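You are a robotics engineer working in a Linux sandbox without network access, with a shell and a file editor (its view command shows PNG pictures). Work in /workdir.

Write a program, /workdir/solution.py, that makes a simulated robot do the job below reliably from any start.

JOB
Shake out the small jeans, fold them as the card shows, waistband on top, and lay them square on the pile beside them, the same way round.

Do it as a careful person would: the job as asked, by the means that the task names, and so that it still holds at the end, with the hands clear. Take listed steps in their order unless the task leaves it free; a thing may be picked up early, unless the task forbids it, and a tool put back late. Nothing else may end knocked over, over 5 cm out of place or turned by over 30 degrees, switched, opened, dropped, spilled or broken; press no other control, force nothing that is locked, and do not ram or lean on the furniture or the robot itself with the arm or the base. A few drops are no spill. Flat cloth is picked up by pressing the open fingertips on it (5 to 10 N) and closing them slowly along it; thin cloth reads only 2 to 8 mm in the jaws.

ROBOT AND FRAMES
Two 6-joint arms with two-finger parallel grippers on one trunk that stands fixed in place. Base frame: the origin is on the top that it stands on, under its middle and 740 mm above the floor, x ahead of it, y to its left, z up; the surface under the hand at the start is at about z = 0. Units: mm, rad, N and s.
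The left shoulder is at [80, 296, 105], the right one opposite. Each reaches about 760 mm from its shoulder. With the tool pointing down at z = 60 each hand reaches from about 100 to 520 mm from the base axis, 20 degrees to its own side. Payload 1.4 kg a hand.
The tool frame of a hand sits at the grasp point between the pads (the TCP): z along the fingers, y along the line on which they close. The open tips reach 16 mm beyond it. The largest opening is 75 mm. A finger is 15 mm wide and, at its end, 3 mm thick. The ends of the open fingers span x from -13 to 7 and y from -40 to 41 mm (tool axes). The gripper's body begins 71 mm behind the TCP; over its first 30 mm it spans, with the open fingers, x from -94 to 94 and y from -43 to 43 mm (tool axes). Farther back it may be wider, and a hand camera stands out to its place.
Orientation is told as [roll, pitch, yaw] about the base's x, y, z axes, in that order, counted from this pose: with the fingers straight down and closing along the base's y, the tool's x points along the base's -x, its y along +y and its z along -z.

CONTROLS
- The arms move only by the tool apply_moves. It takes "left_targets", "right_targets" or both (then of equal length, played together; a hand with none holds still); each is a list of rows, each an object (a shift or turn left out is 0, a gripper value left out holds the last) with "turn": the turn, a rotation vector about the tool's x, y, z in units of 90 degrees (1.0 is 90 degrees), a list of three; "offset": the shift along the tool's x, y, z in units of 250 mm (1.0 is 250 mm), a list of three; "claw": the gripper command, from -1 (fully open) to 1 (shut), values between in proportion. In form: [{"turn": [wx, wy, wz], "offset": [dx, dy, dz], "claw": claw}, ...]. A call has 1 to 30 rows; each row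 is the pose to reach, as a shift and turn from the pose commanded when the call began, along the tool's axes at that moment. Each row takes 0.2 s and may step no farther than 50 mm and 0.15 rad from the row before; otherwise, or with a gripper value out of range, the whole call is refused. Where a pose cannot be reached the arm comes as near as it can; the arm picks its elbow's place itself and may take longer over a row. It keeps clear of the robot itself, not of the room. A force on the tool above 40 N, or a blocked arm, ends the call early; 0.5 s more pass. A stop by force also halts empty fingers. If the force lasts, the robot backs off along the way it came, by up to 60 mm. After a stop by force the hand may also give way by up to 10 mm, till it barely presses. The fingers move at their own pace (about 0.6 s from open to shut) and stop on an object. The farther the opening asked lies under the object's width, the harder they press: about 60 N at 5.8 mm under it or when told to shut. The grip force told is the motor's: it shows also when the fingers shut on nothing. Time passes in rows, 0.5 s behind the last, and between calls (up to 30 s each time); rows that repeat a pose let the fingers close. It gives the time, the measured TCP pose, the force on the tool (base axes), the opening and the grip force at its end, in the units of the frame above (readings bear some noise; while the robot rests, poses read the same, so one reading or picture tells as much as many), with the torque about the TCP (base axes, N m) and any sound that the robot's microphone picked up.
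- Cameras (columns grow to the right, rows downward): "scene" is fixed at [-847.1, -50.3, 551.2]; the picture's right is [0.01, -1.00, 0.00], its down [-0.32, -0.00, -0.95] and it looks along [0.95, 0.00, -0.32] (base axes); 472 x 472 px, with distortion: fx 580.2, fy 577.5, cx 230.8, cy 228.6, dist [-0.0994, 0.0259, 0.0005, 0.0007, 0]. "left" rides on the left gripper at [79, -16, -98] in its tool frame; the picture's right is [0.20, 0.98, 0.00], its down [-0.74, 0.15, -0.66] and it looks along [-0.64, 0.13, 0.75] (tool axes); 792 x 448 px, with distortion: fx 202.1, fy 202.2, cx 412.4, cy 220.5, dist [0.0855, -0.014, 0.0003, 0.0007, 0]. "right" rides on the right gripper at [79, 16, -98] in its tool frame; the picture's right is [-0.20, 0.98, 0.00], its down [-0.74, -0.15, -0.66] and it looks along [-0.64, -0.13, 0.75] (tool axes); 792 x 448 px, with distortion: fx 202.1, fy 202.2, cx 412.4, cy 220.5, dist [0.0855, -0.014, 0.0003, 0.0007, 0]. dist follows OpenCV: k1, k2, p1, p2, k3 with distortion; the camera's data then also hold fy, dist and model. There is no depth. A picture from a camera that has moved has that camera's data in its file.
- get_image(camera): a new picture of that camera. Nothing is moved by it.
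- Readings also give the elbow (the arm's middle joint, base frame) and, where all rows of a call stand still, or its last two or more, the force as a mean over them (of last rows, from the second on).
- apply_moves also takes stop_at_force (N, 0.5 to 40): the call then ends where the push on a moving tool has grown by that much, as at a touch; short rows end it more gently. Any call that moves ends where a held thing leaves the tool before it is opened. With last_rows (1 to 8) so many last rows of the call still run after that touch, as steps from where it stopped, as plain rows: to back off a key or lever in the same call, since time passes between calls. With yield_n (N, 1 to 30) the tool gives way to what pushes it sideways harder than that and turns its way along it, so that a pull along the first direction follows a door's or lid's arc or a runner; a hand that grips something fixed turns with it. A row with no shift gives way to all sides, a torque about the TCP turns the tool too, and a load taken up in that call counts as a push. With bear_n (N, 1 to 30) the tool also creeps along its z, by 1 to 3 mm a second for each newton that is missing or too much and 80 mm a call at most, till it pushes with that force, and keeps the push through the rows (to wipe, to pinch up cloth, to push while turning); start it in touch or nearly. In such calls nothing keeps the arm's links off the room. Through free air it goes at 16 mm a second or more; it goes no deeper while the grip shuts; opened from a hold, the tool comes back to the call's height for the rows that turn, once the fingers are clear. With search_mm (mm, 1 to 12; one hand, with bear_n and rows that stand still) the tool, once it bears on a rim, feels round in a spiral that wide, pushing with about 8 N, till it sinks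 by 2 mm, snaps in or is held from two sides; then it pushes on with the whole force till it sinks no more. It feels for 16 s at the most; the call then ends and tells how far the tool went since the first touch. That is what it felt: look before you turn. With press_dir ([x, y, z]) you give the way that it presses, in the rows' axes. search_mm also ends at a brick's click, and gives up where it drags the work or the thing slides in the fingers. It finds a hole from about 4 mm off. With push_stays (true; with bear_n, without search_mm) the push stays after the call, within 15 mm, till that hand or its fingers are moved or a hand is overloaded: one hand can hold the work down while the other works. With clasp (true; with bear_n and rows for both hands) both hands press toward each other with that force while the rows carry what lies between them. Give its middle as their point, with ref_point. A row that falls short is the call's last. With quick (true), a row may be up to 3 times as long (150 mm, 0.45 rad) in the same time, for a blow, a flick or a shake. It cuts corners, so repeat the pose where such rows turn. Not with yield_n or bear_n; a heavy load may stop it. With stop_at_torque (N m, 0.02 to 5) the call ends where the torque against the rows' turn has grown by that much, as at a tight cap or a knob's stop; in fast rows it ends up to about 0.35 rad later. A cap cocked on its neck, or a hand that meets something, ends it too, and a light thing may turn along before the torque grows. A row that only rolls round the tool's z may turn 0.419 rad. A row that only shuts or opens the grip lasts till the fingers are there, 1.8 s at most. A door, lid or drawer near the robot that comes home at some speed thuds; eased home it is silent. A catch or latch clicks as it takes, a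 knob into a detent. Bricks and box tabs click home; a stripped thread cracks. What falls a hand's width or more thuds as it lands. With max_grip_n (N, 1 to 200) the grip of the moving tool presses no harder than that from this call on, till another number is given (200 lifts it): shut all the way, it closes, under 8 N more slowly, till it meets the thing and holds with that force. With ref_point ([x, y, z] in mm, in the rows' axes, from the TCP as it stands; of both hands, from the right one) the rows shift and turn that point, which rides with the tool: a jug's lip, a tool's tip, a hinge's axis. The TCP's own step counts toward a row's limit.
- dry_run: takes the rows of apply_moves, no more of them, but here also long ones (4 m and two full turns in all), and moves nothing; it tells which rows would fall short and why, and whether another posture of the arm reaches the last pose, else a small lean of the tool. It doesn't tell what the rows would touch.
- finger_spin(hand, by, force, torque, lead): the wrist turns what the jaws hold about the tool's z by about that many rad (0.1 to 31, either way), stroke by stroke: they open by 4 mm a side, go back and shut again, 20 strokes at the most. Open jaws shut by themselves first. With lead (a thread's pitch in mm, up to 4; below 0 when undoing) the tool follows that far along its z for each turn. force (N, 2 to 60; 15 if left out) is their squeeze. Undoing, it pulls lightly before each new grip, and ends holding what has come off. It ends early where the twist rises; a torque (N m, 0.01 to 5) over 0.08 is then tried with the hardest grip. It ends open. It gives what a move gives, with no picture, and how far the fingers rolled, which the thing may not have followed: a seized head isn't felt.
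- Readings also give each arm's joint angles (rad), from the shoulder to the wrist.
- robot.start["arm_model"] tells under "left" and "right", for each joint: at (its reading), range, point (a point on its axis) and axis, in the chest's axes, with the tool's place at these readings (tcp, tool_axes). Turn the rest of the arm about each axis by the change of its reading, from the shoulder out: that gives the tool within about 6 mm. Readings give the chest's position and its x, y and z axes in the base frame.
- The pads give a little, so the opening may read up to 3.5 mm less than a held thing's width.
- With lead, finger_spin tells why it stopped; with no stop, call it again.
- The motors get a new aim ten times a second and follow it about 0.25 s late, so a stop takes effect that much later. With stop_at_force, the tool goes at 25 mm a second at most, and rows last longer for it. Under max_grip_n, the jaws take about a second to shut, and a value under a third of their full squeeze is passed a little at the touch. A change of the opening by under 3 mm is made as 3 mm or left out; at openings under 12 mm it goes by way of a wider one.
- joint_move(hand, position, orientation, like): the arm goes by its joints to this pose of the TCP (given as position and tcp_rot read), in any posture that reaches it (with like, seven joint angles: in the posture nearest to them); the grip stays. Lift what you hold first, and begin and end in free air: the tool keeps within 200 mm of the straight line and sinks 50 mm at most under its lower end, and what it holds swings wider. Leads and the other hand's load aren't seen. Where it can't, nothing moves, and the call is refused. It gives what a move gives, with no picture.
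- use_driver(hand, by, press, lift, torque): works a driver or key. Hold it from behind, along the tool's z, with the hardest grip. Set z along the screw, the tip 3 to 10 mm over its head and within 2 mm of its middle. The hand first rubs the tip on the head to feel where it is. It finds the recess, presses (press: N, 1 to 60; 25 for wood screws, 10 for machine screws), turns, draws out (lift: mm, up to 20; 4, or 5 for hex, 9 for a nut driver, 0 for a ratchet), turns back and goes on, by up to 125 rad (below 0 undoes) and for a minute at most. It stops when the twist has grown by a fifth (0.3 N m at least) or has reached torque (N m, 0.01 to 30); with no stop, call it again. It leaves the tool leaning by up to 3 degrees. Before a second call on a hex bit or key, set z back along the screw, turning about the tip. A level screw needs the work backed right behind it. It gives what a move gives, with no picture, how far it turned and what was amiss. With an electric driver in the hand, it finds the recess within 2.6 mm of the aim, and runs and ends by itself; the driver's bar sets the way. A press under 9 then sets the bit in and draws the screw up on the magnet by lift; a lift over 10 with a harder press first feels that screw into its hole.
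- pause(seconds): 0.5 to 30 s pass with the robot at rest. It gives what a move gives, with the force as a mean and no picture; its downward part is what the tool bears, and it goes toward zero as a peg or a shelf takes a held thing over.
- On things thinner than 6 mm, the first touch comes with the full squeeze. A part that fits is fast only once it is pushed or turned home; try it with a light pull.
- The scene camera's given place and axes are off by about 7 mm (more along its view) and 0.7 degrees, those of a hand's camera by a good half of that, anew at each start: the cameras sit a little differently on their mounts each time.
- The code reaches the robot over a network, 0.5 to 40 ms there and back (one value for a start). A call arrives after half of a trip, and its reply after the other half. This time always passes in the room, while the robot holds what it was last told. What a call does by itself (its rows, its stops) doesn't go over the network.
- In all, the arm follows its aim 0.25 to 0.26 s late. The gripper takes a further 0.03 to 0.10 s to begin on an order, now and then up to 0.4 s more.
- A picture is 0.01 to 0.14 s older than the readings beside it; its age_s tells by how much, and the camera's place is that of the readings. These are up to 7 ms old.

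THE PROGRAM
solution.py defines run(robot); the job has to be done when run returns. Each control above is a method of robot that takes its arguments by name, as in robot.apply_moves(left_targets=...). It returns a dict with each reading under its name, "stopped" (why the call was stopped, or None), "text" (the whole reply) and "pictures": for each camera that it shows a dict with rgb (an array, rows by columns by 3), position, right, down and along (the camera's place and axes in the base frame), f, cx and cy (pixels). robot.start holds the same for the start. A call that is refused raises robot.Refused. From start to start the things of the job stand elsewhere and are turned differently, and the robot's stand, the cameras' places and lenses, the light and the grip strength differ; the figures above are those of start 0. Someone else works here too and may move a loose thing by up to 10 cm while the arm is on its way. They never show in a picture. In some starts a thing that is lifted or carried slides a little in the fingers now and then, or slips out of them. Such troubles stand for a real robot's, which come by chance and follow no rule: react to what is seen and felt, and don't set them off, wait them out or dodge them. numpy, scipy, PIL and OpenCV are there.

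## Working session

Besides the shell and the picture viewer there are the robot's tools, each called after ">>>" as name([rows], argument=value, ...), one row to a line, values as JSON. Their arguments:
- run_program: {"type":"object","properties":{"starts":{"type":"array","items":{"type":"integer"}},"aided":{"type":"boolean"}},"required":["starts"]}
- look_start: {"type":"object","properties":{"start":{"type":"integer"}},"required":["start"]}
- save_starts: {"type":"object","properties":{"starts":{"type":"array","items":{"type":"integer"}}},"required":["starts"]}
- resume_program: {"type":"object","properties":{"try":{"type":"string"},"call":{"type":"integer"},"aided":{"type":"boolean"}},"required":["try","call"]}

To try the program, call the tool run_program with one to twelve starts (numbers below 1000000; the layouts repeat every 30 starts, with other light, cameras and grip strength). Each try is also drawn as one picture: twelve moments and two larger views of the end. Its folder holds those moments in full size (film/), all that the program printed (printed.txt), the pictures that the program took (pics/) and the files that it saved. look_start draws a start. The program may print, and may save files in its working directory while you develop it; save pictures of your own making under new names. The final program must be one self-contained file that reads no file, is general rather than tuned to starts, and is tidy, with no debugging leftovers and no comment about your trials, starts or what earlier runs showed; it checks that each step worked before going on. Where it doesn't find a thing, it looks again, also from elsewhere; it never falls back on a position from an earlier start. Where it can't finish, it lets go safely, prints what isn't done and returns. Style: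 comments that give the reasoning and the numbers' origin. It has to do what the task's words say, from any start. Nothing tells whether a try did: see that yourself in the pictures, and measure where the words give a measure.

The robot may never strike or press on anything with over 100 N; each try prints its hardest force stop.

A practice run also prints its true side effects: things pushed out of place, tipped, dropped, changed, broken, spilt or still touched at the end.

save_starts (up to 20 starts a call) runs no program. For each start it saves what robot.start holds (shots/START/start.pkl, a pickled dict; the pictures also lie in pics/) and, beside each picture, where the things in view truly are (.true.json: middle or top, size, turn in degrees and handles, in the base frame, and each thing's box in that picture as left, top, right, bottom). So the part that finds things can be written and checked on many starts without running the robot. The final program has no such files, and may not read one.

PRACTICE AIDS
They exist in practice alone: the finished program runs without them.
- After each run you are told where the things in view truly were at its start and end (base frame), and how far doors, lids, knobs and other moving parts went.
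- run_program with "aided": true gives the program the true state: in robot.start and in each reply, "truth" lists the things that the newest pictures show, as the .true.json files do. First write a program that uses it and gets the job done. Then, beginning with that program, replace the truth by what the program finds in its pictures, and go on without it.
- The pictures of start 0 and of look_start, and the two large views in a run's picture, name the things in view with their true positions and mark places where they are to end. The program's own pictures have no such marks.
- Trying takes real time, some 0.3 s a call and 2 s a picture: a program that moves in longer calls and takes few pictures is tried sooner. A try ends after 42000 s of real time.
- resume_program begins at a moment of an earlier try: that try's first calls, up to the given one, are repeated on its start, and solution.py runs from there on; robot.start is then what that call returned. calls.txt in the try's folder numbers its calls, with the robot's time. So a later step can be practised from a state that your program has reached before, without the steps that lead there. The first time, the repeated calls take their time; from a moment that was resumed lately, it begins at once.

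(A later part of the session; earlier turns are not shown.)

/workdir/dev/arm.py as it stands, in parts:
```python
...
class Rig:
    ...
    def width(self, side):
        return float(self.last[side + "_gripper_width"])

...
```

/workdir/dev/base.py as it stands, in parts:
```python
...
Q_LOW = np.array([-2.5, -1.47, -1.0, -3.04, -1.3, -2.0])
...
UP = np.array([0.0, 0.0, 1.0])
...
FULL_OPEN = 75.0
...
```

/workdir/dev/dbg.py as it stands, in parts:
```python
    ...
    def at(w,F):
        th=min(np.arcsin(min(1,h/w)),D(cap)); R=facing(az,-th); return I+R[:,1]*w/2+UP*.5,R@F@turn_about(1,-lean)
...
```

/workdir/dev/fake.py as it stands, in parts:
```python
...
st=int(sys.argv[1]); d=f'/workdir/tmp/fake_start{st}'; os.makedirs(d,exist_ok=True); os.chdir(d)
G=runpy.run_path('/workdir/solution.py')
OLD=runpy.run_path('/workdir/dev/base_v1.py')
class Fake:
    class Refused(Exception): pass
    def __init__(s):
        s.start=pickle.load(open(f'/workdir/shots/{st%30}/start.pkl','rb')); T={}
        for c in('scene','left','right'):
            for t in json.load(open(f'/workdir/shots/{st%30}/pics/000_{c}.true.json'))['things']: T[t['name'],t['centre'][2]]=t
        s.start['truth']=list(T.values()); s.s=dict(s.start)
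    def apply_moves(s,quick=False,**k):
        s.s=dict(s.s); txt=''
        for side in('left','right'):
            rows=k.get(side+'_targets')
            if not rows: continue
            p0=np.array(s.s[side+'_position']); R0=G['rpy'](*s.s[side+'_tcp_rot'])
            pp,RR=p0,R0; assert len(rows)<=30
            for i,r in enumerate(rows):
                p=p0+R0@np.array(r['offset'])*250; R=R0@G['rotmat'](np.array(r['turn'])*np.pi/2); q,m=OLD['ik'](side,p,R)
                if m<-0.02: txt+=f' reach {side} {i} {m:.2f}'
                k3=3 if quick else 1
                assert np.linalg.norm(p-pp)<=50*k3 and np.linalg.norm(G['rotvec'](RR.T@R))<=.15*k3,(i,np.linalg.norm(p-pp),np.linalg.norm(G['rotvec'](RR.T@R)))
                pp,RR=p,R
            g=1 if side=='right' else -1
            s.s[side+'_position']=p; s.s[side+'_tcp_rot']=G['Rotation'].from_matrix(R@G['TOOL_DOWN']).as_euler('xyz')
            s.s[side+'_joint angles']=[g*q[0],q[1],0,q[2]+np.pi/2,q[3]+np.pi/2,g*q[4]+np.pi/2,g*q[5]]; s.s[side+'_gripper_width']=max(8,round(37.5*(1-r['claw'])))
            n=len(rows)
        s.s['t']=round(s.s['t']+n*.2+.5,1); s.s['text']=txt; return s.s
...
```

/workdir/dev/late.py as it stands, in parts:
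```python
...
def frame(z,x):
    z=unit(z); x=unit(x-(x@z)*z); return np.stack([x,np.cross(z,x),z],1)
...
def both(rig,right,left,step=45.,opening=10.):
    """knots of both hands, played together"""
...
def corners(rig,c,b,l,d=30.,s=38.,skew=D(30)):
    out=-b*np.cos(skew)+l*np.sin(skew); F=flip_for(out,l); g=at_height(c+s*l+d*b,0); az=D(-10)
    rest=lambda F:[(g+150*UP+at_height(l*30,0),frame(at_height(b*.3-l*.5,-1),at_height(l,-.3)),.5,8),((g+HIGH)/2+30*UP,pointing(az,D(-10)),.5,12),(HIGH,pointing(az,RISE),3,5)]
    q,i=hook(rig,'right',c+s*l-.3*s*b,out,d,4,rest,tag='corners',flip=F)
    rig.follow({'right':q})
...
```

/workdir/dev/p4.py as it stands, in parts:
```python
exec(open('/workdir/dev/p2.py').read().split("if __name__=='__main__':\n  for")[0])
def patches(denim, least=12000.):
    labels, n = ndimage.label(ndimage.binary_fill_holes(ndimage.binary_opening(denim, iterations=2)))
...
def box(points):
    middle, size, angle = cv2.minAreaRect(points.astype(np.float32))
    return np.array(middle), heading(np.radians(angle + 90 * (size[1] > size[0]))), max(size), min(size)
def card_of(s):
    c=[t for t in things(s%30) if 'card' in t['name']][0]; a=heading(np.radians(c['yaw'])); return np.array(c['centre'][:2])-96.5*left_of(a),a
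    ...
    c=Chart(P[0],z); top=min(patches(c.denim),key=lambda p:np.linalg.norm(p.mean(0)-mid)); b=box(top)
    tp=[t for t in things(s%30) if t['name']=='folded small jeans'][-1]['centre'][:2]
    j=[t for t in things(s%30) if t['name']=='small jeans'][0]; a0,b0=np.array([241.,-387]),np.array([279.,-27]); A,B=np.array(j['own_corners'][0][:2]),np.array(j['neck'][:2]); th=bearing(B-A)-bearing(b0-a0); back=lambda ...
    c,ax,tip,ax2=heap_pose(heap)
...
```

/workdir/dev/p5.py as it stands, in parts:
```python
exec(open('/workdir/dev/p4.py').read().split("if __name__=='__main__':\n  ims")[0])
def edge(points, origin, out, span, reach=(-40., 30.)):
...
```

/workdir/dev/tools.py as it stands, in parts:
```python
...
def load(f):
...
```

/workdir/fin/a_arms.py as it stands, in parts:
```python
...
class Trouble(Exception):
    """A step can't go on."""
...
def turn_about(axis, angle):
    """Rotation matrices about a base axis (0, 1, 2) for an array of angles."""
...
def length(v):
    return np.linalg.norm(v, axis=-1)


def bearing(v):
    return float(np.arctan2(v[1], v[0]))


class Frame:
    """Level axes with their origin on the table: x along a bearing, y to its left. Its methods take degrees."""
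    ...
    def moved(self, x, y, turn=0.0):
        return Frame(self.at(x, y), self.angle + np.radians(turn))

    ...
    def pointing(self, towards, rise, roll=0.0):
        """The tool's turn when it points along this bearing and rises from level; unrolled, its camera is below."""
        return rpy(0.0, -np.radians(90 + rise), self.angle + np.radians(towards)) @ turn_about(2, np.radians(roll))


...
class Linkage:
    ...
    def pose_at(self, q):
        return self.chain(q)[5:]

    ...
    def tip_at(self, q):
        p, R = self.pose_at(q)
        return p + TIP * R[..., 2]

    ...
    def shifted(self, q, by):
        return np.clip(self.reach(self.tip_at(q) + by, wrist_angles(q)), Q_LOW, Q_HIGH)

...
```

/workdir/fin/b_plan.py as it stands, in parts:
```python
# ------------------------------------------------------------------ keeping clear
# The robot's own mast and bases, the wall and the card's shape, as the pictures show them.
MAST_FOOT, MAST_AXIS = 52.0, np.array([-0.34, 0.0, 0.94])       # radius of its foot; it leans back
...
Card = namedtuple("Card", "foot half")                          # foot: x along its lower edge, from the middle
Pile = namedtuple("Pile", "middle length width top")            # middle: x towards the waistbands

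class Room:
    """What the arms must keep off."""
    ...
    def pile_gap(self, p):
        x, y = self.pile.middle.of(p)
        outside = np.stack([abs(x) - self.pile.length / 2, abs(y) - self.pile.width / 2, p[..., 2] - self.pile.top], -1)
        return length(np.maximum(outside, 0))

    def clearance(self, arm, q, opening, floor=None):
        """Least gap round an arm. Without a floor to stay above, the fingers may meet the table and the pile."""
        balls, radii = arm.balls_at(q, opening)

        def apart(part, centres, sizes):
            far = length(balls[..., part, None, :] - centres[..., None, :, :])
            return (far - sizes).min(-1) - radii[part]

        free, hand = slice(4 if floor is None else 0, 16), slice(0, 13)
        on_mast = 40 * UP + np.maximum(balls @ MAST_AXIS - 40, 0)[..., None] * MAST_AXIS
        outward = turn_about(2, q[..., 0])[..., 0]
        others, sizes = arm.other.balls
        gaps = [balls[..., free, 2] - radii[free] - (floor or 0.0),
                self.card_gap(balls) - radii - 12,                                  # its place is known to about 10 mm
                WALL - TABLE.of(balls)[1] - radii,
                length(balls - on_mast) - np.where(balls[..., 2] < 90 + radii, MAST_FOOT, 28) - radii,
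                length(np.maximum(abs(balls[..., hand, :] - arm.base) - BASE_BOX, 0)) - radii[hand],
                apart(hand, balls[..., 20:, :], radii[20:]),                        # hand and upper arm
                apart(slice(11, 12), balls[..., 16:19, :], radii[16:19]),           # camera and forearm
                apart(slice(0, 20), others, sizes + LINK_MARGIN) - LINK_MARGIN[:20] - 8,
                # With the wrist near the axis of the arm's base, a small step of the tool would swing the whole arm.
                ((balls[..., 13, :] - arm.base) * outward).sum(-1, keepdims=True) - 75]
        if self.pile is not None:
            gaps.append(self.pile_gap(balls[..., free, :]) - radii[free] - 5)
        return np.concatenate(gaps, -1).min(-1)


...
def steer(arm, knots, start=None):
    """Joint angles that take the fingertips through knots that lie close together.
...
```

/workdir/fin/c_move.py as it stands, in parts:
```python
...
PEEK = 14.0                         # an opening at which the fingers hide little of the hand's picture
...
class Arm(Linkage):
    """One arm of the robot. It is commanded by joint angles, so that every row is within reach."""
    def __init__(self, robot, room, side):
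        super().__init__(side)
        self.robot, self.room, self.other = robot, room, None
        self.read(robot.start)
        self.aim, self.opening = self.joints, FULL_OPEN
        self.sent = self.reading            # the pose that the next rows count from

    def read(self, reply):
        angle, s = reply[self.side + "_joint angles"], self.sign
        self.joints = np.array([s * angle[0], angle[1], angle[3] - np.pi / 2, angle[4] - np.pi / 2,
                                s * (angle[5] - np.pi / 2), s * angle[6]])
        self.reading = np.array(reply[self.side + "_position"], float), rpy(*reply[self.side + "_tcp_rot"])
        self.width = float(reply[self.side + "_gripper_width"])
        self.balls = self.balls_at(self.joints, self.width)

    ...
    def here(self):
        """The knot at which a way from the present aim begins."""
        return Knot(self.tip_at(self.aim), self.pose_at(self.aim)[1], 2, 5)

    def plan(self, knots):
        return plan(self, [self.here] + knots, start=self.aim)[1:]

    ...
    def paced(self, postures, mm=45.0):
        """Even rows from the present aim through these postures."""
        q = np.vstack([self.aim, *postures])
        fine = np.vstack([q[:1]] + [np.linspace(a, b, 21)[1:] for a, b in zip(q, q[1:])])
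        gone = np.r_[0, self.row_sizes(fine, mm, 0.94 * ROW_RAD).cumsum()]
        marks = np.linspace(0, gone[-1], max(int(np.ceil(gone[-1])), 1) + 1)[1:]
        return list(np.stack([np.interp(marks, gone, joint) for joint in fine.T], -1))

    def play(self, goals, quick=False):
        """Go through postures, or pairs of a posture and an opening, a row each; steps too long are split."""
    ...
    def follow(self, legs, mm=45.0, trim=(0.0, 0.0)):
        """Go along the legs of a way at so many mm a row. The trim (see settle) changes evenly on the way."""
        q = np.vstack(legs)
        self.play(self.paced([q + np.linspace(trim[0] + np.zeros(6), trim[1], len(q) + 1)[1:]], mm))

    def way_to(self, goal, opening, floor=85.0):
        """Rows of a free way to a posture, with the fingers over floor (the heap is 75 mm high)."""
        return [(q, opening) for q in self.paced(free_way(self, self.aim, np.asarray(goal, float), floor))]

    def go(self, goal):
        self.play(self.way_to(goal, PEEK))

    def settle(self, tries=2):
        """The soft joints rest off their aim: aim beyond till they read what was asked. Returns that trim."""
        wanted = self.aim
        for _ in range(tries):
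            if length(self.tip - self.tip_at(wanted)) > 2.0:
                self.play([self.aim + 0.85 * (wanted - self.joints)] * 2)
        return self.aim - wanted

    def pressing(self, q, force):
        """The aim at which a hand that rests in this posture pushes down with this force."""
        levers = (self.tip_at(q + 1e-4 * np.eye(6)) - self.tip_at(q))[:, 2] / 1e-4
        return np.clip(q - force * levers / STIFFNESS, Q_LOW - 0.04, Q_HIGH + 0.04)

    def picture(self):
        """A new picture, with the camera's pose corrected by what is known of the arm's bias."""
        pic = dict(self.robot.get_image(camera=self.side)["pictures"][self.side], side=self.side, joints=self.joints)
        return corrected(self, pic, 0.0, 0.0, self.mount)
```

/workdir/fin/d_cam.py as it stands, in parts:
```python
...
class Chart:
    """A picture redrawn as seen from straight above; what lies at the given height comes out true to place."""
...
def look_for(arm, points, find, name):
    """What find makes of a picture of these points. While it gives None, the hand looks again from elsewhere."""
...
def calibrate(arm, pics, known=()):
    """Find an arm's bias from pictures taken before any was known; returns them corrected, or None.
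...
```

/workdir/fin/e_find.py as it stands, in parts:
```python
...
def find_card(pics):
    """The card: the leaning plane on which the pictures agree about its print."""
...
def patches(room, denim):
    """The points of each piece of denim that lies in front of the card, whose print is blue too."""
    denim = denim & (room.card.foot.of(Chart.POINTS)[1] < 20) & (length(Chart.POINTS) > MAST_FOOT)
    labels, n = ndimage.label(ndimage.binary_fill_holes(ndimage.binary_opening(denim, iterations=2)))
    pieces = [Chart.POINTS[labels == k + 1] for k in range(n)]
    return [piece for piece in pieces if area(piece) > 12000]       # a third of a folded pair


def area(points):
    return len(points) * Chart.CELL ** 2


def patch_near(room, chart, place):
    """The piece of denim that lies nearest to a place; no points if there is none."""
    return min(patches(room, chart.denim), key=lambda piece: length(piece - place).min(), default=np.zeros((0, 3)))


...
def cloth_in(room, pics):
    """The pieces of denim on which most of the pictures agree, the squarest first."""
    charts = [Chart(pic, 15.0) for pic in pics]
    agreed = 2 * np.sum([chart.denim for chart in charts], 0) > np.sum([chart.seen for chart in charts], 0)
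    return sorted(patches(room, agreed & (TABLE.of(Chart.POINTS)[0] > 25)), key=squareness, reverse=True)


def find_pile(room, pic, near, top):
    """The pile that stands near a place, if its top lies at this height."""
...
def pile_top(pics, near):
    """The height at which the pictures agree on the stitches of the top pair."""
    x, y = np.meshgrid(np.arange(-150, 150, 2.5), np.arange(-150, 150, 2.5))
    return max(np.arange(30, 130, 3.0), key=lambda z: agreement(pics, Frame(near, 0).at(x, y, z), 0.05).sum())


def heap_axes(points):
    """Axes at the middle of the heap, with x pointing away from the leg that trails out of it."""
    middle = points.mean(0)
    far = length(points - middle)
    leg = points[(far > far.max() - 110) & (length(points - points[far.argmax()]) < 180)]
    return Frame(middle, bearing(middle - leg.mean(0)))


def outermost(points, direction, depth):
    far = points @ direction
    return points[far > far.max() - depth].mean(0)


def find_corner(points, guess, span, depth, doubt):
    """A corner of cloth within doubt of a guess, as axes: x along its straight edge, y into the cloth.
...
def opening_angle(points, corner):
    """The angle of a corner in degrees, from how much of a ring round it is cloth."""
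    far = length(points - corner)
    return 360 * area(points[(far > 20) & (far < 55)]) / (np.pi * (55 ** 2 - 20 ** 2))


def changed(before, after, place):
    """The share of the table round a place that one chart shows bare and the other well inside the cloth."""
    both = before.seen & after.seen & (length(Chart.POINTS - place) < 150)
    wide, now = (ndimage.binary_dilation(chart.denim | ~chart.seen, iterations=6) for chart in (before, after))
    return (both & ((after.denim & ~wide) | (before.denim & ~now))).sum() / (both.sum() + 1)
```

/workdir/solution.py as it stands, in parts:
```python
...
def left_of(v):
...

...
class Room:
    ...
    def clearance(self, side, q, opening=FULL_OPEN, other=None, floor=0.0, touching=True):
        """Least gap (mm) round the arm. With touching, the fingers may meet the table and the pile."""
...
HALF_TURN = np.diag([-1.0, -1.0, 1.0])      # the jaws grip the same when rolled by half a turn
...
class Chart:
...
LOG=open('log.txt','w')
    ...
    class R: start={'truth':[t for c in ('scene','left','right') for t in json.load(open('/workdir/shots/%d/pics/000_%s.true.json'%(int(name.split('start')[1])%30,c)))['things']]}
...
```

```bash
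cd /workdir && cat > fin/f_grip.py <<'EOF'
# ------------------------------------------------------------------ gripping
# A way to pinch cloth off the table. One fingertip presses on it at the spot, at this height, and stays there. The
# other begins an opening away along the spot's x, lower by drop (tilting the tool by up to so many degrees), and
# sweeps the cloth in. The hand stands still once the jaws are a bunch apart. hand turns the tool about the grip.
Grip = namedtuple("Grip", "spot height opening drop tilt bunch force hand")


def jaws(grip, width, above=0.0, weights=100.0, slack=0.5, tilt=None):
    """The knot for a grip's jaws at this width."""
    if tilt is None:
        tilt = min(np.degrees(np.arcsin(min(grip.drop / width, 1.0))), grip.tilt)
    turn = grip.spot.closing(0, -tilt)
    return Knot(grip.spot.at(0, 0, grip.height + above) + turn[:, 1] * width / 2, turn @ grip.hand, weights, slack)


def closing(grip):
    """Openings and knots that shut a grip slowly; the fingers trail their order by 3 mm."""
    return [(w, jaws(grip, max(w + 3, grip.bunch))) for w in np.r_[np.arange(grip.opening - 8, 0, -8.0), 0.0, 0.0]]


def touch_down(arm, q, force):
    """From just above a posture, come down to it and press. Returns the trim found on the way."""
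    trim = arm.settle()
    arm.play([arm.shifted(q, 10 * UP) + trim, q + trim, arm.pressing(q + trim, force - 1)])
    return trim


def stroke(arm, postures, openings, force):
    """Work the jaws while the fingertips press. A slight wiggle keeps each row from waiting for the fingers."""
    rows = [(arm.pressing(arm.shifted(q, 0.7 * (-1) ** k * arm.pose_at(q)[1][:, 0]), force), opening)
            for k, (q, opening) in enumerate(zip(postures, openings))]
    try:
        arm.play(rows)
    except Trouble:     # cloth that gives way in the jaws can be taken for a lost hold; the width tells the truth
        arm.play(rows[-2:])


def lifting(grip):
    return [jaws(grip, grip.bunch, 5, 30, 1), jaws(grip, grip.bunch, 45, 5, 2)]


def pinch(arm, grip, chart, then):
    """Make a grip and return the way on, up and through the knots then; None if the cloth left its place in the chart."""
    down = [jaws(grip, grip.opening, *how) for how in ((85, (4, 1, 1), 4), (40, 20, 1), (0, 60, 1))]
    way = plan(arm, down + lifting(grip) + then)
    openings, knots = zip(*closing(grip))
    q = steer(arm, [jaws(grip, grip.opening), *knots], way[2][-1])
    arm.play(arm.way_to(way[0][-1], PEEK, 70.0))
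    if changed(chart, Chart(arm.picture(), 8.0), grip.spot.origin) > 0.08:
        return None
    arm.play([(way[1][-1], grip.opening)] + [arm.shifted(q[0], 22 * UP)] * 2)
    trim = touch_down(arm, q[0], grip.force)
    stroke(arm, q[1:] + trim, openings, grip.force)
    return way[3:]


def let_go(arm, way, opening, mm=30.0):
    """Ease off, open the jaws and leave along a way."""
    arm.play([(arm.shifted(arm.aim, 5 * UP), opening)] * 2 + arm.paced(way, mm))


def backing_off(knot):
    """Knots that draw the fingers out along themselves, so that they drag nothing, and then up."""
    tip, turn = knot.tip, knot.turn
    return [Knot(tip - back * turn[:, 2] + up * UP, turn, weights, slack)
            for back, up, weights, slack in ((20, 6, 3, 2), (55, 15, 3, 2), (55, 75, 0.3, 6))]


def check_hold(arm):
    if arm.width < 1.2:     # shut on nothing, the jaws read 0; one layer of denim reads 2
        raise Trouble("the jeans slipped out of the hand")


def shake(arm):
    """Two quick dips of a hand's breadth drop the creases out of what hangs from the hand."""
    high, low = arm.aim, arm.shifted(arm.aim, -70 * UP)
    arm.play([low, low, high, high] * 2 + [high] * 2, quick=True)
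    check_hold(arm)


EOF
cat > fin/g_steps.py <<'EOF'
# ------------------------------------------------------------------ step 1: looking round
# Postures (see Q_LOW) from which the cameras see the table from 40 cm up, well over the card. They differ in
# every wrist joint, as the calibration needs. The right hand's second one looks down on the table's right end.
RIGHT_VIEWS = [(-0.35, -0.4, 0, -0.22, -0.25, 1.9), (-0.67, 0.48, -0.82, -0.52, -0.63, 1.45),
               (0.19, -0.37, 0.19, -0.15, -0.62, 0.25), (0.5, -0.4, 0, -0.22, -0.25, 1.9)]
LEFT_VIEWS = [(-0.6, -0.4, 0, -0.22, 0.25, -1.9), (-1.15, -0.4, 0, -0.22, 0.25, -1.9),
              (-1.2, -0.37, 0.19, -0.15, 0.62, -0.25), (-1.25, -0.45, 0, -0.22, -0.25, 1.9)]
LEFT_RAISED = np.array([-0.05, -0.45, -0.2, -0.2, 0, -0.2])
LEFT_WATCHING = (-1.05, -0.57, -0.01, -0.29, 0.05, 2.0)         # beside the card, out of the hanging jeans' way


def calibrated_views(arm, views, known=()):
    pics = [arm.first_picture]
    for nudge in (0.0, 0.1):
        for view in views:
            arm.go(np.array(view) + nudge * np.array([1, 0, -1, 0, 1, 0]))
            pics.append(arm.picture())
        fitted = calibrate(arm, pics, known)
        if fitted is not None:
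            return fitted[1:]
    raise Trouble("the %s hand's camera could not be calibrated" % arm.side)


def survey(left, right):
    """Calibrate both hands and find the card and the pile. Returns the points of the heap."""
    room = right.room
    # The left hand starts between the wall and the card's end: it backs out along the wall before it rises.
    left.follow([left.shifted(left.joints, TABLE.at(-80, -16, 15)), LEFT_RAISED])
    near = calibrated_views(right, RIGHT_VIEWS)
    right.go(RIGHT_VIEWS[0])
    pics = near + calibrated_views(left, LEFT_VIEWS, near)
    room.card = find_card(pics) or look_for(right, TABLE.area((150, 600), (250, 350), 130),
                                            lambda pic: find_card(pics + [pic]), "the card")
    left.go(LEFT_WATCHING)

    def sort_out(pic):
        pieces = cloth_in(room, near + [pic])
        if len(pieces) > 1:
            place = pieces[0].mean(0)
            room.pile = find_pile(room, pic, place, pile_top(near, place))
        return max(pieces[1:], key=len) if room.pile else None

    heap = sort_out(near.pop(1))
    return look_for(right, TABLE.area((300, 800), (-150, 150), 0), sort_out, "the pile") if heap is None else heap


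def look_at_jeans(arm, points):
    """A new chart of the jeans that were last seen at these points, and their points now."""
    def find(pic):
        chart = Chart(pic, 8.0)
        pieces = [p for p in patches(arm.room, chart.denim) if np.median(arm.room.pile_gap(p)) > 30]
        return (chart, max(pieces, key=len)) if pieces else None

    middle, long, wide = box(points)
    return look_for(arm, middle.area((-long / 2, long / 2), (-wide / 2, wide / 2), 10), find, "the pair of jeans")


# ------------------------------------------------------------------ step 2: shaking out
def hanging(x, y, z, towards, rise, weights=(3, 1, 1), slack=6):
    """A knot in the table's axes for the hand that holds one corner, with the jaws one over the other."""
    return Knot(TABLE.at(x, y, z), TABLE.pointing(towards, rise, 90), weights, slack)


ALOFT = hanging(140, 85, 670, 95, 10, 2)        # by a corner, the jeans hang 625 mm long


def peel(arm, heap):
    """One leg lies folded across the waistband: take it by its tip and lay it back along the other.

    Returns where the band's corner should then lie. The distances are those of jeans dropped in this way.
    """
    for _ in range(3):
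        chart, heap = look_at_jeans(arm, heap)
        axes = heap_axes(heap)
        tip = Frame(outermost(heap, 0.41 * axes.x - 0.91 * axes.y, 6), axes.angle)
        over, end = axes.at(42, 18), axes.at(-265, 71)
        end = arm.base + (end - arm.base) * max(1, 150 / length(end - arm.base))
        back = [Knot(place + z * UP, axes.closing(-turn), (0.6, 0.1, 0.2), slack) for place, z, turn, slack in
                ((over, 300, 0, 10), ((over + end) / 2, 220, 35, 15), (end, 45, 70, 10), (end, 130, 70, 15))]
        way = pinch(arm, Grip(tip.moved(-40, 53), 6, FULL_OPEN, 0, 0, FULL_OPEN, 7, np.eye(3)), chart, back)
        if way is not None and arm.width > 1.5:
            arm.follow(way[:-1], 40)
            let_go(arm, way[-1:], 50, 45)
            return axes.moved(-22, -80, -10)
        if way is not None:
            let_go(arm, way[:2], 50)
    raise Trouble("the upper leg could not be gripped")


def take_corner(arm, corner):
    """Nip the waistband's free corner, where it is folded at the side seam, and hang the jeans from it."""
    def find(pic):
        chart = Chart(pic, 8.0)
        found = find_corner(patch_near(arm.room, chart, corner.origin), corner, (15, 85), 15, 35)
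        return found and (chart, found)

    for bite in (18, 21, 24):       # a deeper bite holds more surely, but puckers the band
        chart, corner = look_for(arm, corner.area((-40, 180), (-30, 90), 5), find, "the waistband")
        turn = np.degrees(corner.angle - TABLE.angle)
        up = [hanging(*TABLE.of(corner.origin + k * (ALOFT.tip - corner.origin)), z, towards, rise, 0.4, 11)
              for k, z, towards, rise in ((0.25, 178, turn, -65), (0.65, 455, (turn + 95) / 2, -15))]
        way = pinch(arm, Grip(corner.moved(bite, 14, 180), 4, bite + 24, 1.5, 15, 5.6, 6, HALF_TURN), chart, up + [ALOFT])
        if way is not None and arm.width > 1.5:
            return arm.follow(way)
        if way is not None:
            let_go(arm, way[:2], 40)
    raise Trouble("the waistband could not be gripped")


# ------------------------------------------------------------------ step 3: leg on leg
# The jeans are drawn along the table till the band's lower corner meets it, and the band is then laid towards the robot.
LAYS = [[(200, 95, 480, 80, -10), (320, 105, 330, 70, -50), (430, 105, 200, 90, -85), (445, 25, 160, 90, -70),
         (452, -55, 90, 90, -55), (462, -133, 22, 90, -50)]] * 3


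def free_corner(room, pic):
    """The band's far corner after a lay, unless it is tucked under: then the outline is blunt there."""
    points = patch_near(room, Chart(pic, 9.0), TABLE.at(350, 0))
    points = points[TABLE.of(points)[0] > 330]
    if len(points):
        corner = outermost(points, TABLE.moved(0, 0, 50).x, 2)
        return corner if opening_angle(points, corner) < 105 else None


def spread(arm):
    """Shake the jeans and lay their waist out flat, keeping hold. Returns the place of the band's other corner."""
    for lay in LAYS:
        shake(arm)
        way = arm.plan([hanging(*k, 0.5, 11) for k in lay[:2]] + [hanging(*k) for k in lay[2:-1]]
                       + [hanging(*lay[-1], (10, 2, 2), 3)])
        arm.play(arm.paced(way[:3], 42))
        arm.follow(way[3:], 32)
        check_hold(arm)
        corner = free_corner(arm.room, arm.other.picture())
        if corner is not None:
            return corner
        arm.follow(arm.plan([hanging(430, -20, 250, 90, -50, 0.5, 10), hanging(300, 60, 480, 85, -10, 0.5, 10), ALOFT]))
    raise Trouble("the waist would not lie flat")


def join_corners(arm, corner, then):
    """Lay the held corner on the other one and grip both. Returns the way on through the knots then.

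    Let go, the fold would spring back. So one finger keeps it pinned while the other reaches past the lower corner.
    """
    def grip_at(place):
        return Grip(Frame(place + TABLE.at(-14, -21), TABLE.angle + np.radians(105)), 8, 46, 6, 22, 11, 6, np.eye(3))

    def sighted(place):
        chart = Chart(arm.picture(), 9.0)
        points = Chart.POINTS[ndimage.binary_opening(chart.denim & (chart.light > 0.2), iterations=2)]
        points, outward = points[length(points - place) < 55], TABLE.moved(0, 0, 37).x
        return outermost(points, outward, 3) + 4 * outward if len(points) > 30 else place

    # As the band is folded over, the lower corner rolls outward by some 30 mm: look at it twice on the way.
    start, corner = arm.here.tip * [1, 1, 0], corner + TABLE.at(0, 25)
    for arc in (((0.15, 75, -25, (8, 0.3, 0.3), 5), (0.55, 105, 0, (8, 0.3, 0.3), 5)),
                ((0.8, 85, 0, (8, 0.3, 0.3), 4), (0.97, 55, 0, (20, 2, 2), 2))):
        spot = grip_at(corner).spot
        arm.follow(arm.plan([Knot(start + k * (spot.origin - start) + z * UP, spot.closing(-10 * (k < 0.7), -tilt), *how)
                             for k, z, tilt, *how in arc]), 30)
        corner = sighted(corner)
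    grip = grip_at(corner)
    wide = np.r_[np.arange(16, grip.opening - 3, 9.0), grip.opening]
    reach = [(w, jaws(grip, w - 3, tilt=tilt)) for w, tilt in zip(wide, np.linspace(-3, -9, len(wide)))]
    reach += [(grip.opening, jaws(grip, grip.opening, tilt=tilt)) for tilt in (0, None)]
    openings, knots = zip(*reach, *closing(grip))
    q = steer(arm, [jaws(grip, 4, tilt=0), *knots], arm.aim)
    above = arm.shifted(q[0], 24 * UP)
    arm.play(arm.paced([above], 20) + [above])
    q = q[1:] + touch_down(arm, q[0], grip.force)
    stroke(arm, q[:len(reach)], openings, grip.force)
    stroke(arm, q[len(reach):], openings[len(reach):], grip.force)
    check_hold(arm)
    return plan(arm, lifting(grip) + [Knot(grip.spot.at(0, 30, 150), AWAY, 0.5, 8)] + then, arm.joints)


AWAY = TABLE.closing(95, -15) @ turn_about(1, np.radians(-27))


# ------------------------------------------------------------------ step 4: the first fold of three
def lane_in(room):
    """Axes for drawing the jeans out: from beside the mast, past the card, to where the fold will lie, short of the pile."""
    u = min(TABLE.of(room.pile.middle.origin)[0] - 163, 526)
    clear = -room.card.foot.of(TABLE.at(u - 226, 0))[1]
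    start, band = TABLE.at(u - 510, 150), TABLE.at(u - 226, np.clip(clear - 100, 78, 111))
    return Frame(band, bearing(band - start)).moved(226, 0)


def holding(frame, x, y, z, towards, rise, roll=0, weights=(1, 3, 1), slack=3):
    """A knot for the hand that holds both corners."""
    return Knot(frame.at(x, y, z), frame.pointing(towards, rise, roll), weights, slack)


def drawing_out(lane):
    return [holding(lane, x, 0, z, towards, rise) for x, z, towards, rise in DRAG]


DRAG = [(-510, 665, 160, 28), (-410, 615, 150, 20), (-310, 578, 140, 15), (-200, 500, 120, 10), (-80, 400, 90, 8),
        (20, 305, 90, 5), (60, 240, 90, 0)]
FOLD_BACK = [(515, 100, 175, 0, 0), (435, 100, 185, 0, -10), (345, 105, 150, -5, -45), (255, 110, 105, -20, -75),
             (195, 110, 75, -28, -90), (198, 75, 50, -35, -90), (200, 45, 38, -40, -90)]


def find_legs(room, pic, lane):
    """The corner of the hems at the side seam, as axes along the legs."""
    points = patch_near(room, Chart(pic, 6.0), lane.at(-300, -45))
    x, y = lane.of(points)
    if len(points):
        hem = np.percentile(x, 0.5)
        return find_corner(points, lane.moved(hem, np.percentile(y[x < hem + 200], 5)), (20, 200), 100, 45)


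def fold_waist_back(arm, lane):
    """Draw the hanging jeans out along the lane, hems first, and lay the waist back over the legs."""
    way = arm.plan(drawing_out(lane))
    arm.play([way[0][-1]] * 2)
    trim = arm.settle(1)
    arm.follow(way[1:], 36, (trim, 0.5 * trim))
    check_hold(arm)
    legs = find_legs(arm.room, arm.other.picture(), lane)
    if legs is None:
        raise Trouble("the legs did not lie straight")
    way = arm.plan([holding(legs, x, y, z, 90, rise, roll, *(((1, 3, 1), 3) if z > 70 else (3, 1.5)))
                    for x, y, z, rise, roll in FOLD_BACK])
    arm.follow(way[:-2], 32, (0.5 * trim, 0.2 * trim))
    arm.follow(way[-2:], 25, (0.2 * trim, 0.15 * trim))
    let_go(arm, arm.plan(backing_off(arm.here)), 32)
    return legs


# ------------------------------------------------------------------ step 5: the second fold, onto the pile
LEAN = turn_about(1, np.radians(-30))       # the wrist stays nearer the robot, and so the hand reaches the pile
ONTO_PILE = [(-120, 245, 0), (-105, 185, 15), (-40, 135, 25), (35, 95, 40), (80, 55, 55), (98, 22, 60)]


def look_at_pile(arm):
    room = arm.room
    pile = room.pile
    return look_for(arm, pile.middle.area((-150, 150), (-125, 125), pile.top),
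                    lambda pic: find_pile(room, pic, pile.middle.origin, pile.top), "the pile")


def lay_on_pile(arm, legs):
    """Pinch the band with the legs under it, and lay the packet on the pile, fold first; the hems tuck under."""
    room = arm.room
    pile = room.pile = look_at_pile(arm)
    for _ in range(3):
        chart, points = look_at_jeans(arm, legs.area((0, 420), (0, 170), 0))
        spot = legs.moved(222, 85, 180)
        turn = (np.degrees(pile.middle.angle - spot.angle) + 180) % 360 - 180
        knots = [Knot(spot.at(x, 0, z), spot.closing(k * turn, -tilt) @ LEAN, weights, 6) for x, z, k, tilt, weights in
                 ((-47, 130, 0, 20, (1, 4, 1)), (-142, 225, 0.15, 0, (1, 4, 1)), (-222, 325, 0.5, 0, (0.3, 2, 0.3)))]
        knots += [Knot(pile.middle.at(x, 12, pile.top + 8 + z), pile.middle.closing(0, -tilt) @ LEAN,
                       *(((1, 4, 1), 2) if z > 60 else (3, 1.5))) for x, z, tilt in ONTO_PILE]
        way = pinch(arm, Grip(spot, 20, FULL_OPEN, 12, 15, 22, 9, LEAN), chart, knots + backing_off(knots[-1]))
        if way is not None and arm.width > 9:
            arm.follow(way[:6], 32)
            check_hold(arm)
            arm.follow(way[6:-3], 24, (arm.settle(1), 0.0))
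            return let_go(arm, way[-3:], 42, 25)
        if way is not None:
            let_go(arm, way[:2], 60)
    raise Trouble("the folded jeans could not be gripped")


def run(robot):
    room = Room()
    left, right = Arm(robot, room, "left"), Arm(robot, room, "right")
    left.other, right.other = right, left
    take_corner(right, peel(right, survey(left, right)))
    lane = lane_in(room)
    up = [holding(lane, -80, 0, 400, 75, -10, 0, 0.5, 12), holding(lane, -200, 0, 620, 95, 22, 0, 0.5, 10)]
    right.follow(join_corners(right, spread(right), up + drawing_out(lane)[:1]))
    shake(right)
    lay_on_pile(right, fold_waist_back(right, lane))
EOF
python3 - <<'EOF'
p='/workdir/fin/c_move.py'; s=open(p).read()
s=s.replace('''        self.sent = self.reading            # the pose that the next rows count from
''','''        self.sent = self.reading            # the pose that the next rows count from
        self.first_picture = dict(robot.start["pictures"][side], side=side, joints=self.joints)
''')
open(p,'w').write(s)
EOF
grep -h "^S free\|^S end2\|^S mid" runs/025_start{51,174,200,229,268,305}/log.txt | cut -c1-170 | head -40
```

```text
S mid tip [516, 15, 243] [[36, -40, 25], [68, -64, 15], [514, 17, 246], [506, 32, 248], [527, 98, 177]] [[61, -74], [530, 2], [534, 94], [63, 54]] 256.0 6.6
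S mid tip [518, 15, 244] [[37, -41, 25], [69, -65, 15], [515, 19, 245], [511, 45, 239], [526, 101, 180]] [[62, -75], [529, 2], [526, 101], [62, 54]] 253.0 3.9
S end2 tip [242, -35, 43] [[37, -41, 24], [69, -65, 15], [240, -33, 34], [241, -18, 14], [268, 71, 25]] [[62, -75], [439, -109], [465, 39], [66, 57]] 59.0 3.5
S mid tip [517, 16, 242] [[37, -42, 24], [69, -65, 15], [513, 20, 242], [510, 46, 235], [524, 106, 180]] [[62, -75], [528, 6], [520, 110], [65, 56]] 249.0 3.9
S free tip [125, 36, 411] [[37, -42, 24], [68, -64, 15], [231, 11, 33], [231, 16, 12], [275, 104, 33]] [[62, -75], [431, -103], [464, 47], [65, 56]] 51.0 13.7
S mid tip [515, 15, 240] [[35, -16, 8], [85, -63, 16], [515, 1, 260], [511, 9, 256], [576, 61, 204]] [[35, -16], [461, -102], [575, 69], [68, 87]] 260.0 7.3
S mid tip [518, 17, 240] [[36, -18, 8], [86, -64, 16], [518, 3, 259], [513, 11, 255], [572, 75, 209]] [[84, -68], [449, -105], [570, 84], [67, 86]] 259.0 7.3
S end2 tip [243, -36, 43] [[36, -19, 8], [86, -64, 15], [227, -45, 50], [233, -42, 42], [235, 53, 32]] [[36, -19], [444, -110], [470, 34], [67, 84]] 60.0 7.3
S mid tip [517, 16, 238] [[36, -19, 8], [86, -64, 16], [515, 1, 257], [511, 12, 253], [568, 78, 209]] [[84, -69], [448, -106], [565, 86], [67, 84]] 257.0 7.3
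S free tip [72, -16, 323] [[36, -19, 8], [86, -64, 16], [223, -5, 46], [234, -16, 30], [237, 91, 18]] [[36, -19], [424, -107], [466, 42], [67, 84]] 60.0 14.3
S mid tip [521, 16, 248] [[199, -39, 2], [153, 63, 7], [520, 13, 254], [530, 68, 179], [586, 75, 216]] [[150, -41], [586, 40], [586, 75], [103, 82]] 260.0 5.6
S end2 tip [241, -36, 42] [[199, -39, 1], [154, 62, 7], [236, -41, 44], [291, 29, 14], [248, 57, 21]] [[150, -43], [474, -57], [437, 114], [102, 79]] 82.0 5.6
S mid tip [516, 16, 243] [[199, -39, 2], [156, 66, 7], [514, 11, 249], [499, 73, 178], [539, 100, 216]] [[151, -40], [477, -64], [548, 97], [106, 87]] 257.0 5.6
S mid tip [520, 16, 245] [[199, -39, 2], [158, 69, 7], [519, 12, 251], [499, 68, 176], [532, 102, 215]] [[144, -32], [474, -72], [548, 94], [110, 93]] 256.0 3.7
S free tip [177, -13, 433] [[199, -39, 2], [158, 69, 7], [233, -15, 47], [288, 51, 11], [231, 75, 22]] [[145, -31], [463, -70], [454, 100], [110, 93]] 71.0 13.6
S mid tip [517, 15, 243] [[47, -39, 11], [128, -3, 2], [516, 16, 249], [498, 47, 226], [531, 107, 202]] [[47, -39], [499, -27], [527, 114], [62, 60]] 262.0 6.3
S mid tip [519, 15, 241] [[47, -38, 10], [128, -3, 2], [517, 17, 245], [495, 48, 222], [514, 114, 210]] [[63, 60], [47, -38], [507, -20], [509, 121]] 258.0 6.3
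S mid tip [518, 15, 242] [[48, -39, 10], [129, -2, 2], [517, 18, 246], [493, 50, 225], [508, 116, 210]] [[64, 60], [48, -39], [512, -13], [502, 122]] 258.0 6.3
S free tip [399, -70, 192] [[47, -38, 10], [129, -2, 2], [234, 8, 29], [255, 33, 15], [267, 108, 26]] [[47, -38], [416, -103], [450, 83], [64, 60]] 56.0 14.1
S mid tip [516, 17, 244] [[32, 45, 13], [62, -77, 18], [514, 12, 251], [513, 38, 239], [571, 71, 219]] [[61, -81], [580, 45], [579, 69], [32, 45]] 259.0 6.6
S mid tip [519, 15, 243] [[35, 45, 14], [63, -77, 18], [518, 11, 250], [509, 36, 238], [557, 86, 220]] [[63, -80], [468, -65], [571, 79], [35, 45]] 260.0 6.3
S mid tip [518, 16, 242] [[35, 46, 13], [63, -77, 18], [518, 12, 249], [506, 37, 236], [554, 88, 216]] [[63, -80], [466, -66], [568, 81], [35, 46]] 259.0 5.9
S end2 tip [241, -35, 43] [[35, 45, 13], [63, -77, 18], [232, -38, 39], [241, -21, 16], [235, 50, 18]] [[63, -80], [453, -93], [408, 111], [35, 45]] 52.0 5.2
S free tip [107, -11, 295] [[35, 45, 13], [63, -77, 18], [234, -36, 46], [242, -20, 11], [234, 52, 13]] [[63, -80], [452, -92], [409, 112], [35, 45]] 48.0 14.3
S mid tip [518, 15, 244] [[137, -28, 12], [156, 79, 1], [519, 14, 256], [518, 61, 229], [542, 56, 263]] [[137, -28], [474, -103], [571, 61], [104, 90]] 274.0 7.1
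S end2 tip [241, -36, 41] [[138, -30, 11], [156, 78, 1], [236, -43, 45], [237, 17, 18], [212, -6, 33]] [[154, -44], [457, -117], [430, 111], [102, 88]] 59.0 6.8
S mid tip [518, 14, 242] [[138, -31, 12], [156, 78, 1], [518, 13, 253], [518, 74, 230], [541, 59, 261]] [[138, -31], [477, -102], [567, 65], [105, 92]] 271.0 6.8
S mid tip [518, 16, 240] [[137, -33, 12], [156, 78, 1], [519, 16, 251], [512, 78, 229], [539, 65, 258]] [[137, -33], [462, -115], [564, 71], [104, 90]] 269.0 6.5
S free tip [121, -20, 283] [[138, -34, 11], [157, 77, 1], [220, 21, 45], [229, 41, 7], [208, 48, 13]] [[138, -34], [437, -124], [440, 107], [104, 89]] 54.0 14.3
```

```bash
cd /workdir && cat > dev/tail.py <<'EOF'


# ================================================================== development only
import os, sys, time, pickle, traceback
T0=time.time(); LOG=open('log.txt','w'); REC=[]; ARMS={}; STATE={'t':0,'cpu':time.process_time()}
START=int(os.getcwd().split('start')[-1].split('_')[0]); N=START//30%12
def log(*a): print(*a,file=LOG,flush=True)
STEPS='survey peel take_corner spread join_corners fold_waist_back lay_on_pile tidy give_up run'.split()
def where():
    f=sys._getframe(1); names=[]
    while f:
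        names.append(f.f_code.co_name); f=f.f_back
    k=min(names.index(s) for s in STEPS if s in names)
    sub=[n for n in names[:k] if n in('shake','stroke','let_go','touch_down','pinch','look_at_jeans','look_at_pile','sighted','look_for')]
    return names[k]+('.'+sub[-1 if 'look' in sub[0] else 0] if sub else '')
def I(*v): return np.round(np.hstack(v)).astype(int).tolist()
def uvz(p,F=TABLE): p=np.r_[p,0][:3]; return I(*F.of(p),p[2])
def show(v):
    if isinstance(v,Frame): return 'F%s@%.0f'%(uvz(v.origin)[:2],np.degrees(v.angle-TABLE.angle))
    if isinstance(v,np.ndarray): return str(uvz(v)) if v.shape==(3,) else 'pts%d'%(len(v)*4)
    if isinstance(v,tuple): return '('+' '.join(map(show,v))+')'
    return '%.3g'%v if isinstance(v,(float,int,np.number)) else str(v) if v is None else type(v).__name__
def dump():
    pickle.dump((REC,{s:(a.bias,a.shift,a.mount) for s,a in ARMS.items()}),open('rec.pkl','wb'))
class Spy:
    def __init__(s,robot): s.r=robot; s.start=robot.start; s.Refused=robot.Refused
    def apply_moves(s,**k):
        cpu=time.process_time()-STATE['cpu']; r=s.r.apply_moves(**k); STATE.update(last=r,cpu=time.process_time(),used=cpu); return r
    def get_image(s,camera,extra=''):
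        r=s.r.get_image(camera=camera); T=r.get('truth') or []; t=([t for t in T if t['name']=='small jeans'] or [None])[0]; R=ARMS['right']; tag=where()+extra
        REC.append(dict(r['pictures'][camera],rgb=None,side=camera,joints=ARMS[camera].joints if camera in ARMS else None,tag=tag,truth=t,tip=R.tip,width=R.width))
        log('PIC',len(REC)-1,tag,camera,'tip',uvz(R.tip),'w',R.width,*([[uvz(k) for k in t['own_corners']+[t['neck']]],'top',t['top_z']] if t else [])); dump()
        return r
def snap(extra,*cams):
    for c in cams or ('left',): ARMS['right'].robot.get_image(c,'+'+extra)
def wrap(owner,name,after):
    f=owner[name] if isinstance(owner,dict) else getattr(owner,name)
    def g(*a,**k):
        r=f(*a,**k); v=after(r,*a,**k); return r if v is None else v[0]
    owner.__setitem__(name,g) if isinstance(owner,dict) else setattr(owner,name,g)
G=globals()
wrap(Arm,'__init__',lambda r,a,*_:ARMS.__setitem__(a.side,a))
_send=Arm.send
def send(a,rows,quick):
    try: _send(a,rows,quick)
    finally:
        L=STATE['last']; log('  move',where(),a.side[0],len(rows),'t',L['t'],'cpu %.1f'%STATE['used'],'wall',round(time.time()-T0),'tip',uvz(a.tip),'err',I(np.array(uvz(a.tip))-uvz(a.tip_at(rows[-1,:6]))),'F',I(L[a.side+'_force']),'w',a.width,L['stopped'] or '',*[l for l in L['text'].split('\n') if 'reach' in l or 'sound' in l or 'heard' in l])
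Arm.send=send
def planned(way,arm,knots,start=None):
    q=np.array([l[-1] for l in way]); R=arm.pose_at(q)[1]
    log('  plan',where(),'gap',I(arm.room.clearance(arm,np.vstack(way),12.).min()),'tip',I(length(arm.tip_at(q)-[k.tip for k in knots])),'turn',['/'.join(map(str,I(np.degrees(np.arccos(np.clip((r*k.turn).sum(0),-1,1)))))) for r,k in zip(R,knots)])
wrap(G,'plan',planned)
for n in 'find_card find_pile pile_top heap_axes find_corner opening_angle changed free_corner find_legs lane_in outermost'.split()+G.get('MORE',[]):
    if n in G: wrap(G,n,lambda r,*a,n=n,**k:log('SEE',n,show(r)))
wrap(G,'calibrate',lambda r,a,*_:log('CAL',a.side,r is not None,np.degrees(a.bias).round(1),a.shift.round(1)))
wrap(G,'stroke',lambda r,a,q,w,f:(log('HELD',where(),a.width),snap('shut','right'))[2:] or None)
wrap(G,'shake',lambda r,a:snap('hang','left','scene'))
wrap(Arm,'follow',lambda r,a,*_,**k:snap('f') if a.side=='right' else None)
wrap(G,'let_go',lambda r,*a:snap('free'))
_run=run
def run(robot):
    try:
        _run(Spy(robot))
        if 'after_run' in G: after_run()
    except Exception:
        log(traceback.format_exc()); print('crash',traceback.format_exc().split('\n')[-2])
    dump()
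EOF
cat > dev/mk.sh <<'EOF'
#!/bin/bash
# usage: mk.sh [dev parts] -> solution.py from fin/*.py and the dev parts
cd /workdir; cat fin/*.py > solution.py; for f in "$@"; do cat dev/$f.py >> solution.py; done; python3 -m py_compile solution.py
EOF
cat > dev/h0.py <<'EOF'
exec(open('/workdir/dev/p4.py').read().split("if __name__=='__main__':\n  ims")[0])
P=pics('024',210,'right'); f,a=card_of(210); table=((Chart.POINTS-f)@left_of(a)<20)&(Chart.POINTS@U>25)
C=[Chart(p,15.) for p in P]; m=(sum(c.denim*1 for c in C)>sum(c.seen*1 for c in C)/2)&table
ps=patches(m); heap=min(ps,key=lambda p:len(p)*4/np.prod(box(p)[2:])); np.save('/workdir/tmp/heap0.npy',heap); print(len(heap))
EOF
python3 dev/h0.py
python3 - <<'EOF'
s=open('/workdir/dev/fake.py').read()
s=s.replace("G=runpy.run_path('/workdir/solution.py')","G={'__name__':'solution'}; src=open('/workdir/solution.py').read().split('# ====')\nexec(compile(src[0],'/workdir/solution.py','exec'),G); exec(open('/workdir/dev/fakesee.py').read(),G); exec(compile('\\n'*src[0].count('\\n')+'#'+src[1],'/workdir/solution.py','exec'),G)")
s=s.replace("max(8,round(37.5*(1-r['claw'])))","max(G['fake_width'](),round(37.5*(1-r['claw'])))")
open('/workdir/dev/fake.py','w').write(s)
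EOF
cat > dev/fakesee.py <<'EOF'
def _T(arm,name): return [t for t in arm.robot.start['truth'] if t['name']==name][-1]
def calibrate(arm,pics,known=()): return pics
def find_card(pics): c=_T(ARMS['right'],'jeans folding card'); return Card(Frame(c['centre'],np.radians(c['yaw'])).moved(0,-96.5),230.)
def _heap():
    t=_T(ARMS['right'],'small jeans'); a0,b0=np.array([241.,-387]),np.array([279.,-27]); a,b=np.array(t['own_corners'][0][:2]),np.array(t['neck'][:2])
    return Frame(b,bearing(b-a)).at(*Frame(b0,bearing(b0-a0)).of(np.load('/workdir/tmp/heap0.npy')))
def cloth_in(room,pics): return [np.array([_T(ARMS['right'],'folded small jeans')['centre']]),_heap()]
def patches(room,denim):
    if 'legs' in STATE: return [STATE['legs'].at(*np.meshgrid(np.arange(0,420,2),np.arange(0,175,2))).reshape(-1,3)]
    return [_heap()]
def pile_top(*a): return 69.
def find_pile(room,pic,near,top): return Pile(Frame(_T(ARMS['right'],'folded small jeans')['centre'],np.pi/4),236,184,69)
def changed(*a): return 0.
def find_corner(points,guess,*a): return guess
def free_corner(*a): return TABLE.at(432,95)
def find_legs(room,pic,lane): STATE['legs']=lane.moved(-415,-90,-5); return STATE['legs']
def fake_width(): return 14 if 'legs' in STATE else 3
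EOF
cat > dev/dry.sh <<'EOF'
#!/bin/bash
# dry.sh s1 s2 : kinematic dry runs
cd /workdir; for s in "$@"; do python3 dev/fake.py $s & done; wait
for s in "$@"; do echo "== $s"; grep -v "  move\|^PIC\|^HELD\|^SEE\|^CAL" tmp/fake_start$s/log.txt | cut -c1-${C:-300}; grep "  move" tmp/fake_start$s/log.txt | tail -1; grep -o "cpu [0-9.]*" tmp/fake_start$s/log.txt | awk '{s+=$2} END {print "cpu",s}'; done
EOF
dev/mk.sh tail && dev/dry.sh 8 3
```

```text
16490
== 8
  plan peel.pinch gap [19] tip [0, 0, 0, 0, 0, 0, 4, 0, 0] turn ['3/2/4', '0/0/0', '0/0/0', '0/0/0', '1/0/1', '22/31/38', '25/15/28', '2/8/8', '7/3/8']
  plan take_corner.pinch gap [22] tip [0, 0, 0, 0, 0, 0, 0, 0] turn ['3/2/4', '0/0/0', '0/0/0', '0/1/1', '0/0/0', '6/4/6', '9/7/10', '13/6/14']
  plan spread gap [19] tip [0, 0, 0, 0, 0, 0, 0] turn ['1/0/1', '16/9/19', '6/5/4', '3/15/15', '1/3/3', '3/5/6', '1/8/7']
  plan join_corners gap [42] tip [0, 0, 0] turn ['1/4/4', '1/2/2', '2/31/31']
  plan join_corners gap [95] tip [0, 0, 0] turn ['1/6/6', '0/17/17', '1/10/10']
  plan join_corners gap [30] tip [0, 0, 0, 0, 0, 0] turn ['0/0/0', '3/2/4', '11/13/12', '9/14/14', '1/4/4', '2/3/3']
  plan fold_waist_back gap [73] tip [0, 0, 0, 0, 0, 0, 0, 0] turn ['1/1/1', '3/1/3', '1/1/1', '1/3/3', '1/3/3', '1/5/5', '3/1/3', '2/2/2']
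  plan fold_waist_back gap [14] tip [0, 0, 0, 0, 0, 0, 0, 0] turn ['1/1/1', '6/5/8', '9/5/8', '7/3/7', '5/4/5', '13/5/13', '8/4/9', '7/7/10']
  plan fold_waist_back gap [19] tip [0, 0, 0, 0] turn ['1/4/4', '2/6/6', '4/12/12', '6/12/12']
  plan lay_on_pile.pinch gap [20] tip [0, 0, 0, 0, 0, 0, 0, 0, 0, 0, 0, 0, 0, 0, 0, 0, 0] turn ['4/0/4', '0/0/0', '0/0/0', '1/0/1', '1/1/1', '3/3/4', '1/5/5', '13/1/13', '20/3/20', '11/2/11', '10/1/10', '16/1/16', '20/6/21', '22/5/22', '24/4/24', '28/4/29', '32/9/32']
  move lay_on_pile.let_go r 7 t 115.5 cpu 0.0 wall 21 tip [701, 150, 198] err [0, 0, 0] F [-1, 0, 0] w 42.0 
cpu 20.5
== 3
  plan peel.pinch gap [8] tip [0, 0, 0, 0, 0, 0, 1, 0, 0] turn ['4/1/4', '0/0/0', '1/0/1', '1/1/1', '1/0/1', '28/26/38', '22/10/24', '3/6/7', '6/2/7']
  plan take_corner.pinch gap [22] tip [0, 0, 0, 0, 0, 0, 0, 0] turn ['3/2/4', '0/0/0', '0/0/0', '0/1/1', '0/0/0', '7/4/6', '10/8/12', '14/5/14']
  plan spread gap [19] tip [0, 0, 0, 0, 0, 0, 0] turn ['1/1/1', '16/10/19', '6/5/4', '3/15/15', '1/3/3', '3/5/6', '1/8/7']
  plan join_corners gap [42] tip [0, 0, 0] turn ['1/4/4', '1/2/2', '2/31/31']
  plan join_corners gap [95] tip [0, 0, 0] turn ['1/6/6', '0/17/17', '1/10/10']
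  plan join_corners gap [18] tip [0, 0, 0, 0, 1, 0] turn ['0/1/1', '3/3/4', '11/14/12', '8/12/12', '0/4/4', '2/2/3']
  plan fold_waist_back gap [67] tip [0, 0, 0, 0, 0, 0, 0, 0] turn ['1/1/1', '3/1/4', '2/2/3', '1/3/3', '1/3/3', '1/5/4', '2/1/2', '1/2/2']
  plan fold_waist_back gap [10] tip [0, 0, 0, 0, 0, 0, 0, 0] turn ['2/2/1', '6/5/8', '9/5/9', '7/3/8', '6/5/7', '15/6/15', '11/8/13', '10/13/16']
  plan fold_waist_back gap [19] tip [0, 0, 0, 0] turn ['2/5/5', '2/6/6', '5/11/12', '7/11/11']
  plan lay_on_pile.pinch gap [7] tip [0, 0, 0, 0, 0, 0, 0, 0, 0, 0, 0, 0, 0, 0, 0, 0, 0] turn ['3/1/3', '1/1/2', '3/3/3', '1/1/1', '1/2/2', '3/3/4', '1/6/5', '13/1/13', '16/3/16', '6/2/6', '4/0/4', '10/2/10', '16/7/17', '18/7/19', '21/7/22', '25/7/27', '30/11/30']
  move lay_on_pile.let_go r 7 t 116.7 cpu 0.0 wall 21 tip [651, 149, 198] err [0, 0, 0] F [1, -1, 0] w 42.0 
cpu 20
```

```bash
cd /workdir && cat > dev/x0.py <<'EOF'
def touch_down(arm,q,force):
    T=arm.robot.start['truth']
    for t in T:
        if 'card' in t['name'] and 'jeans' in t['name']: c=Frame(t['centre'],np.radians(t['yaw'])).moved(0,-96.5); f=arm.room.card.foot; log('ERR card',I(*c.of(f.origin),np.degrees(f.angle-c.angle)))
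        if t['name']=='folded small jeans' and t['centre'][2]>60: log('ERR pile',uvz(arm.room.pile.middle.origin-t['centre']),show(arm.room.pile))
    raise Trouble('stop')
EOF
dev/mk.sh tail x0
```

```text
(no output)
```

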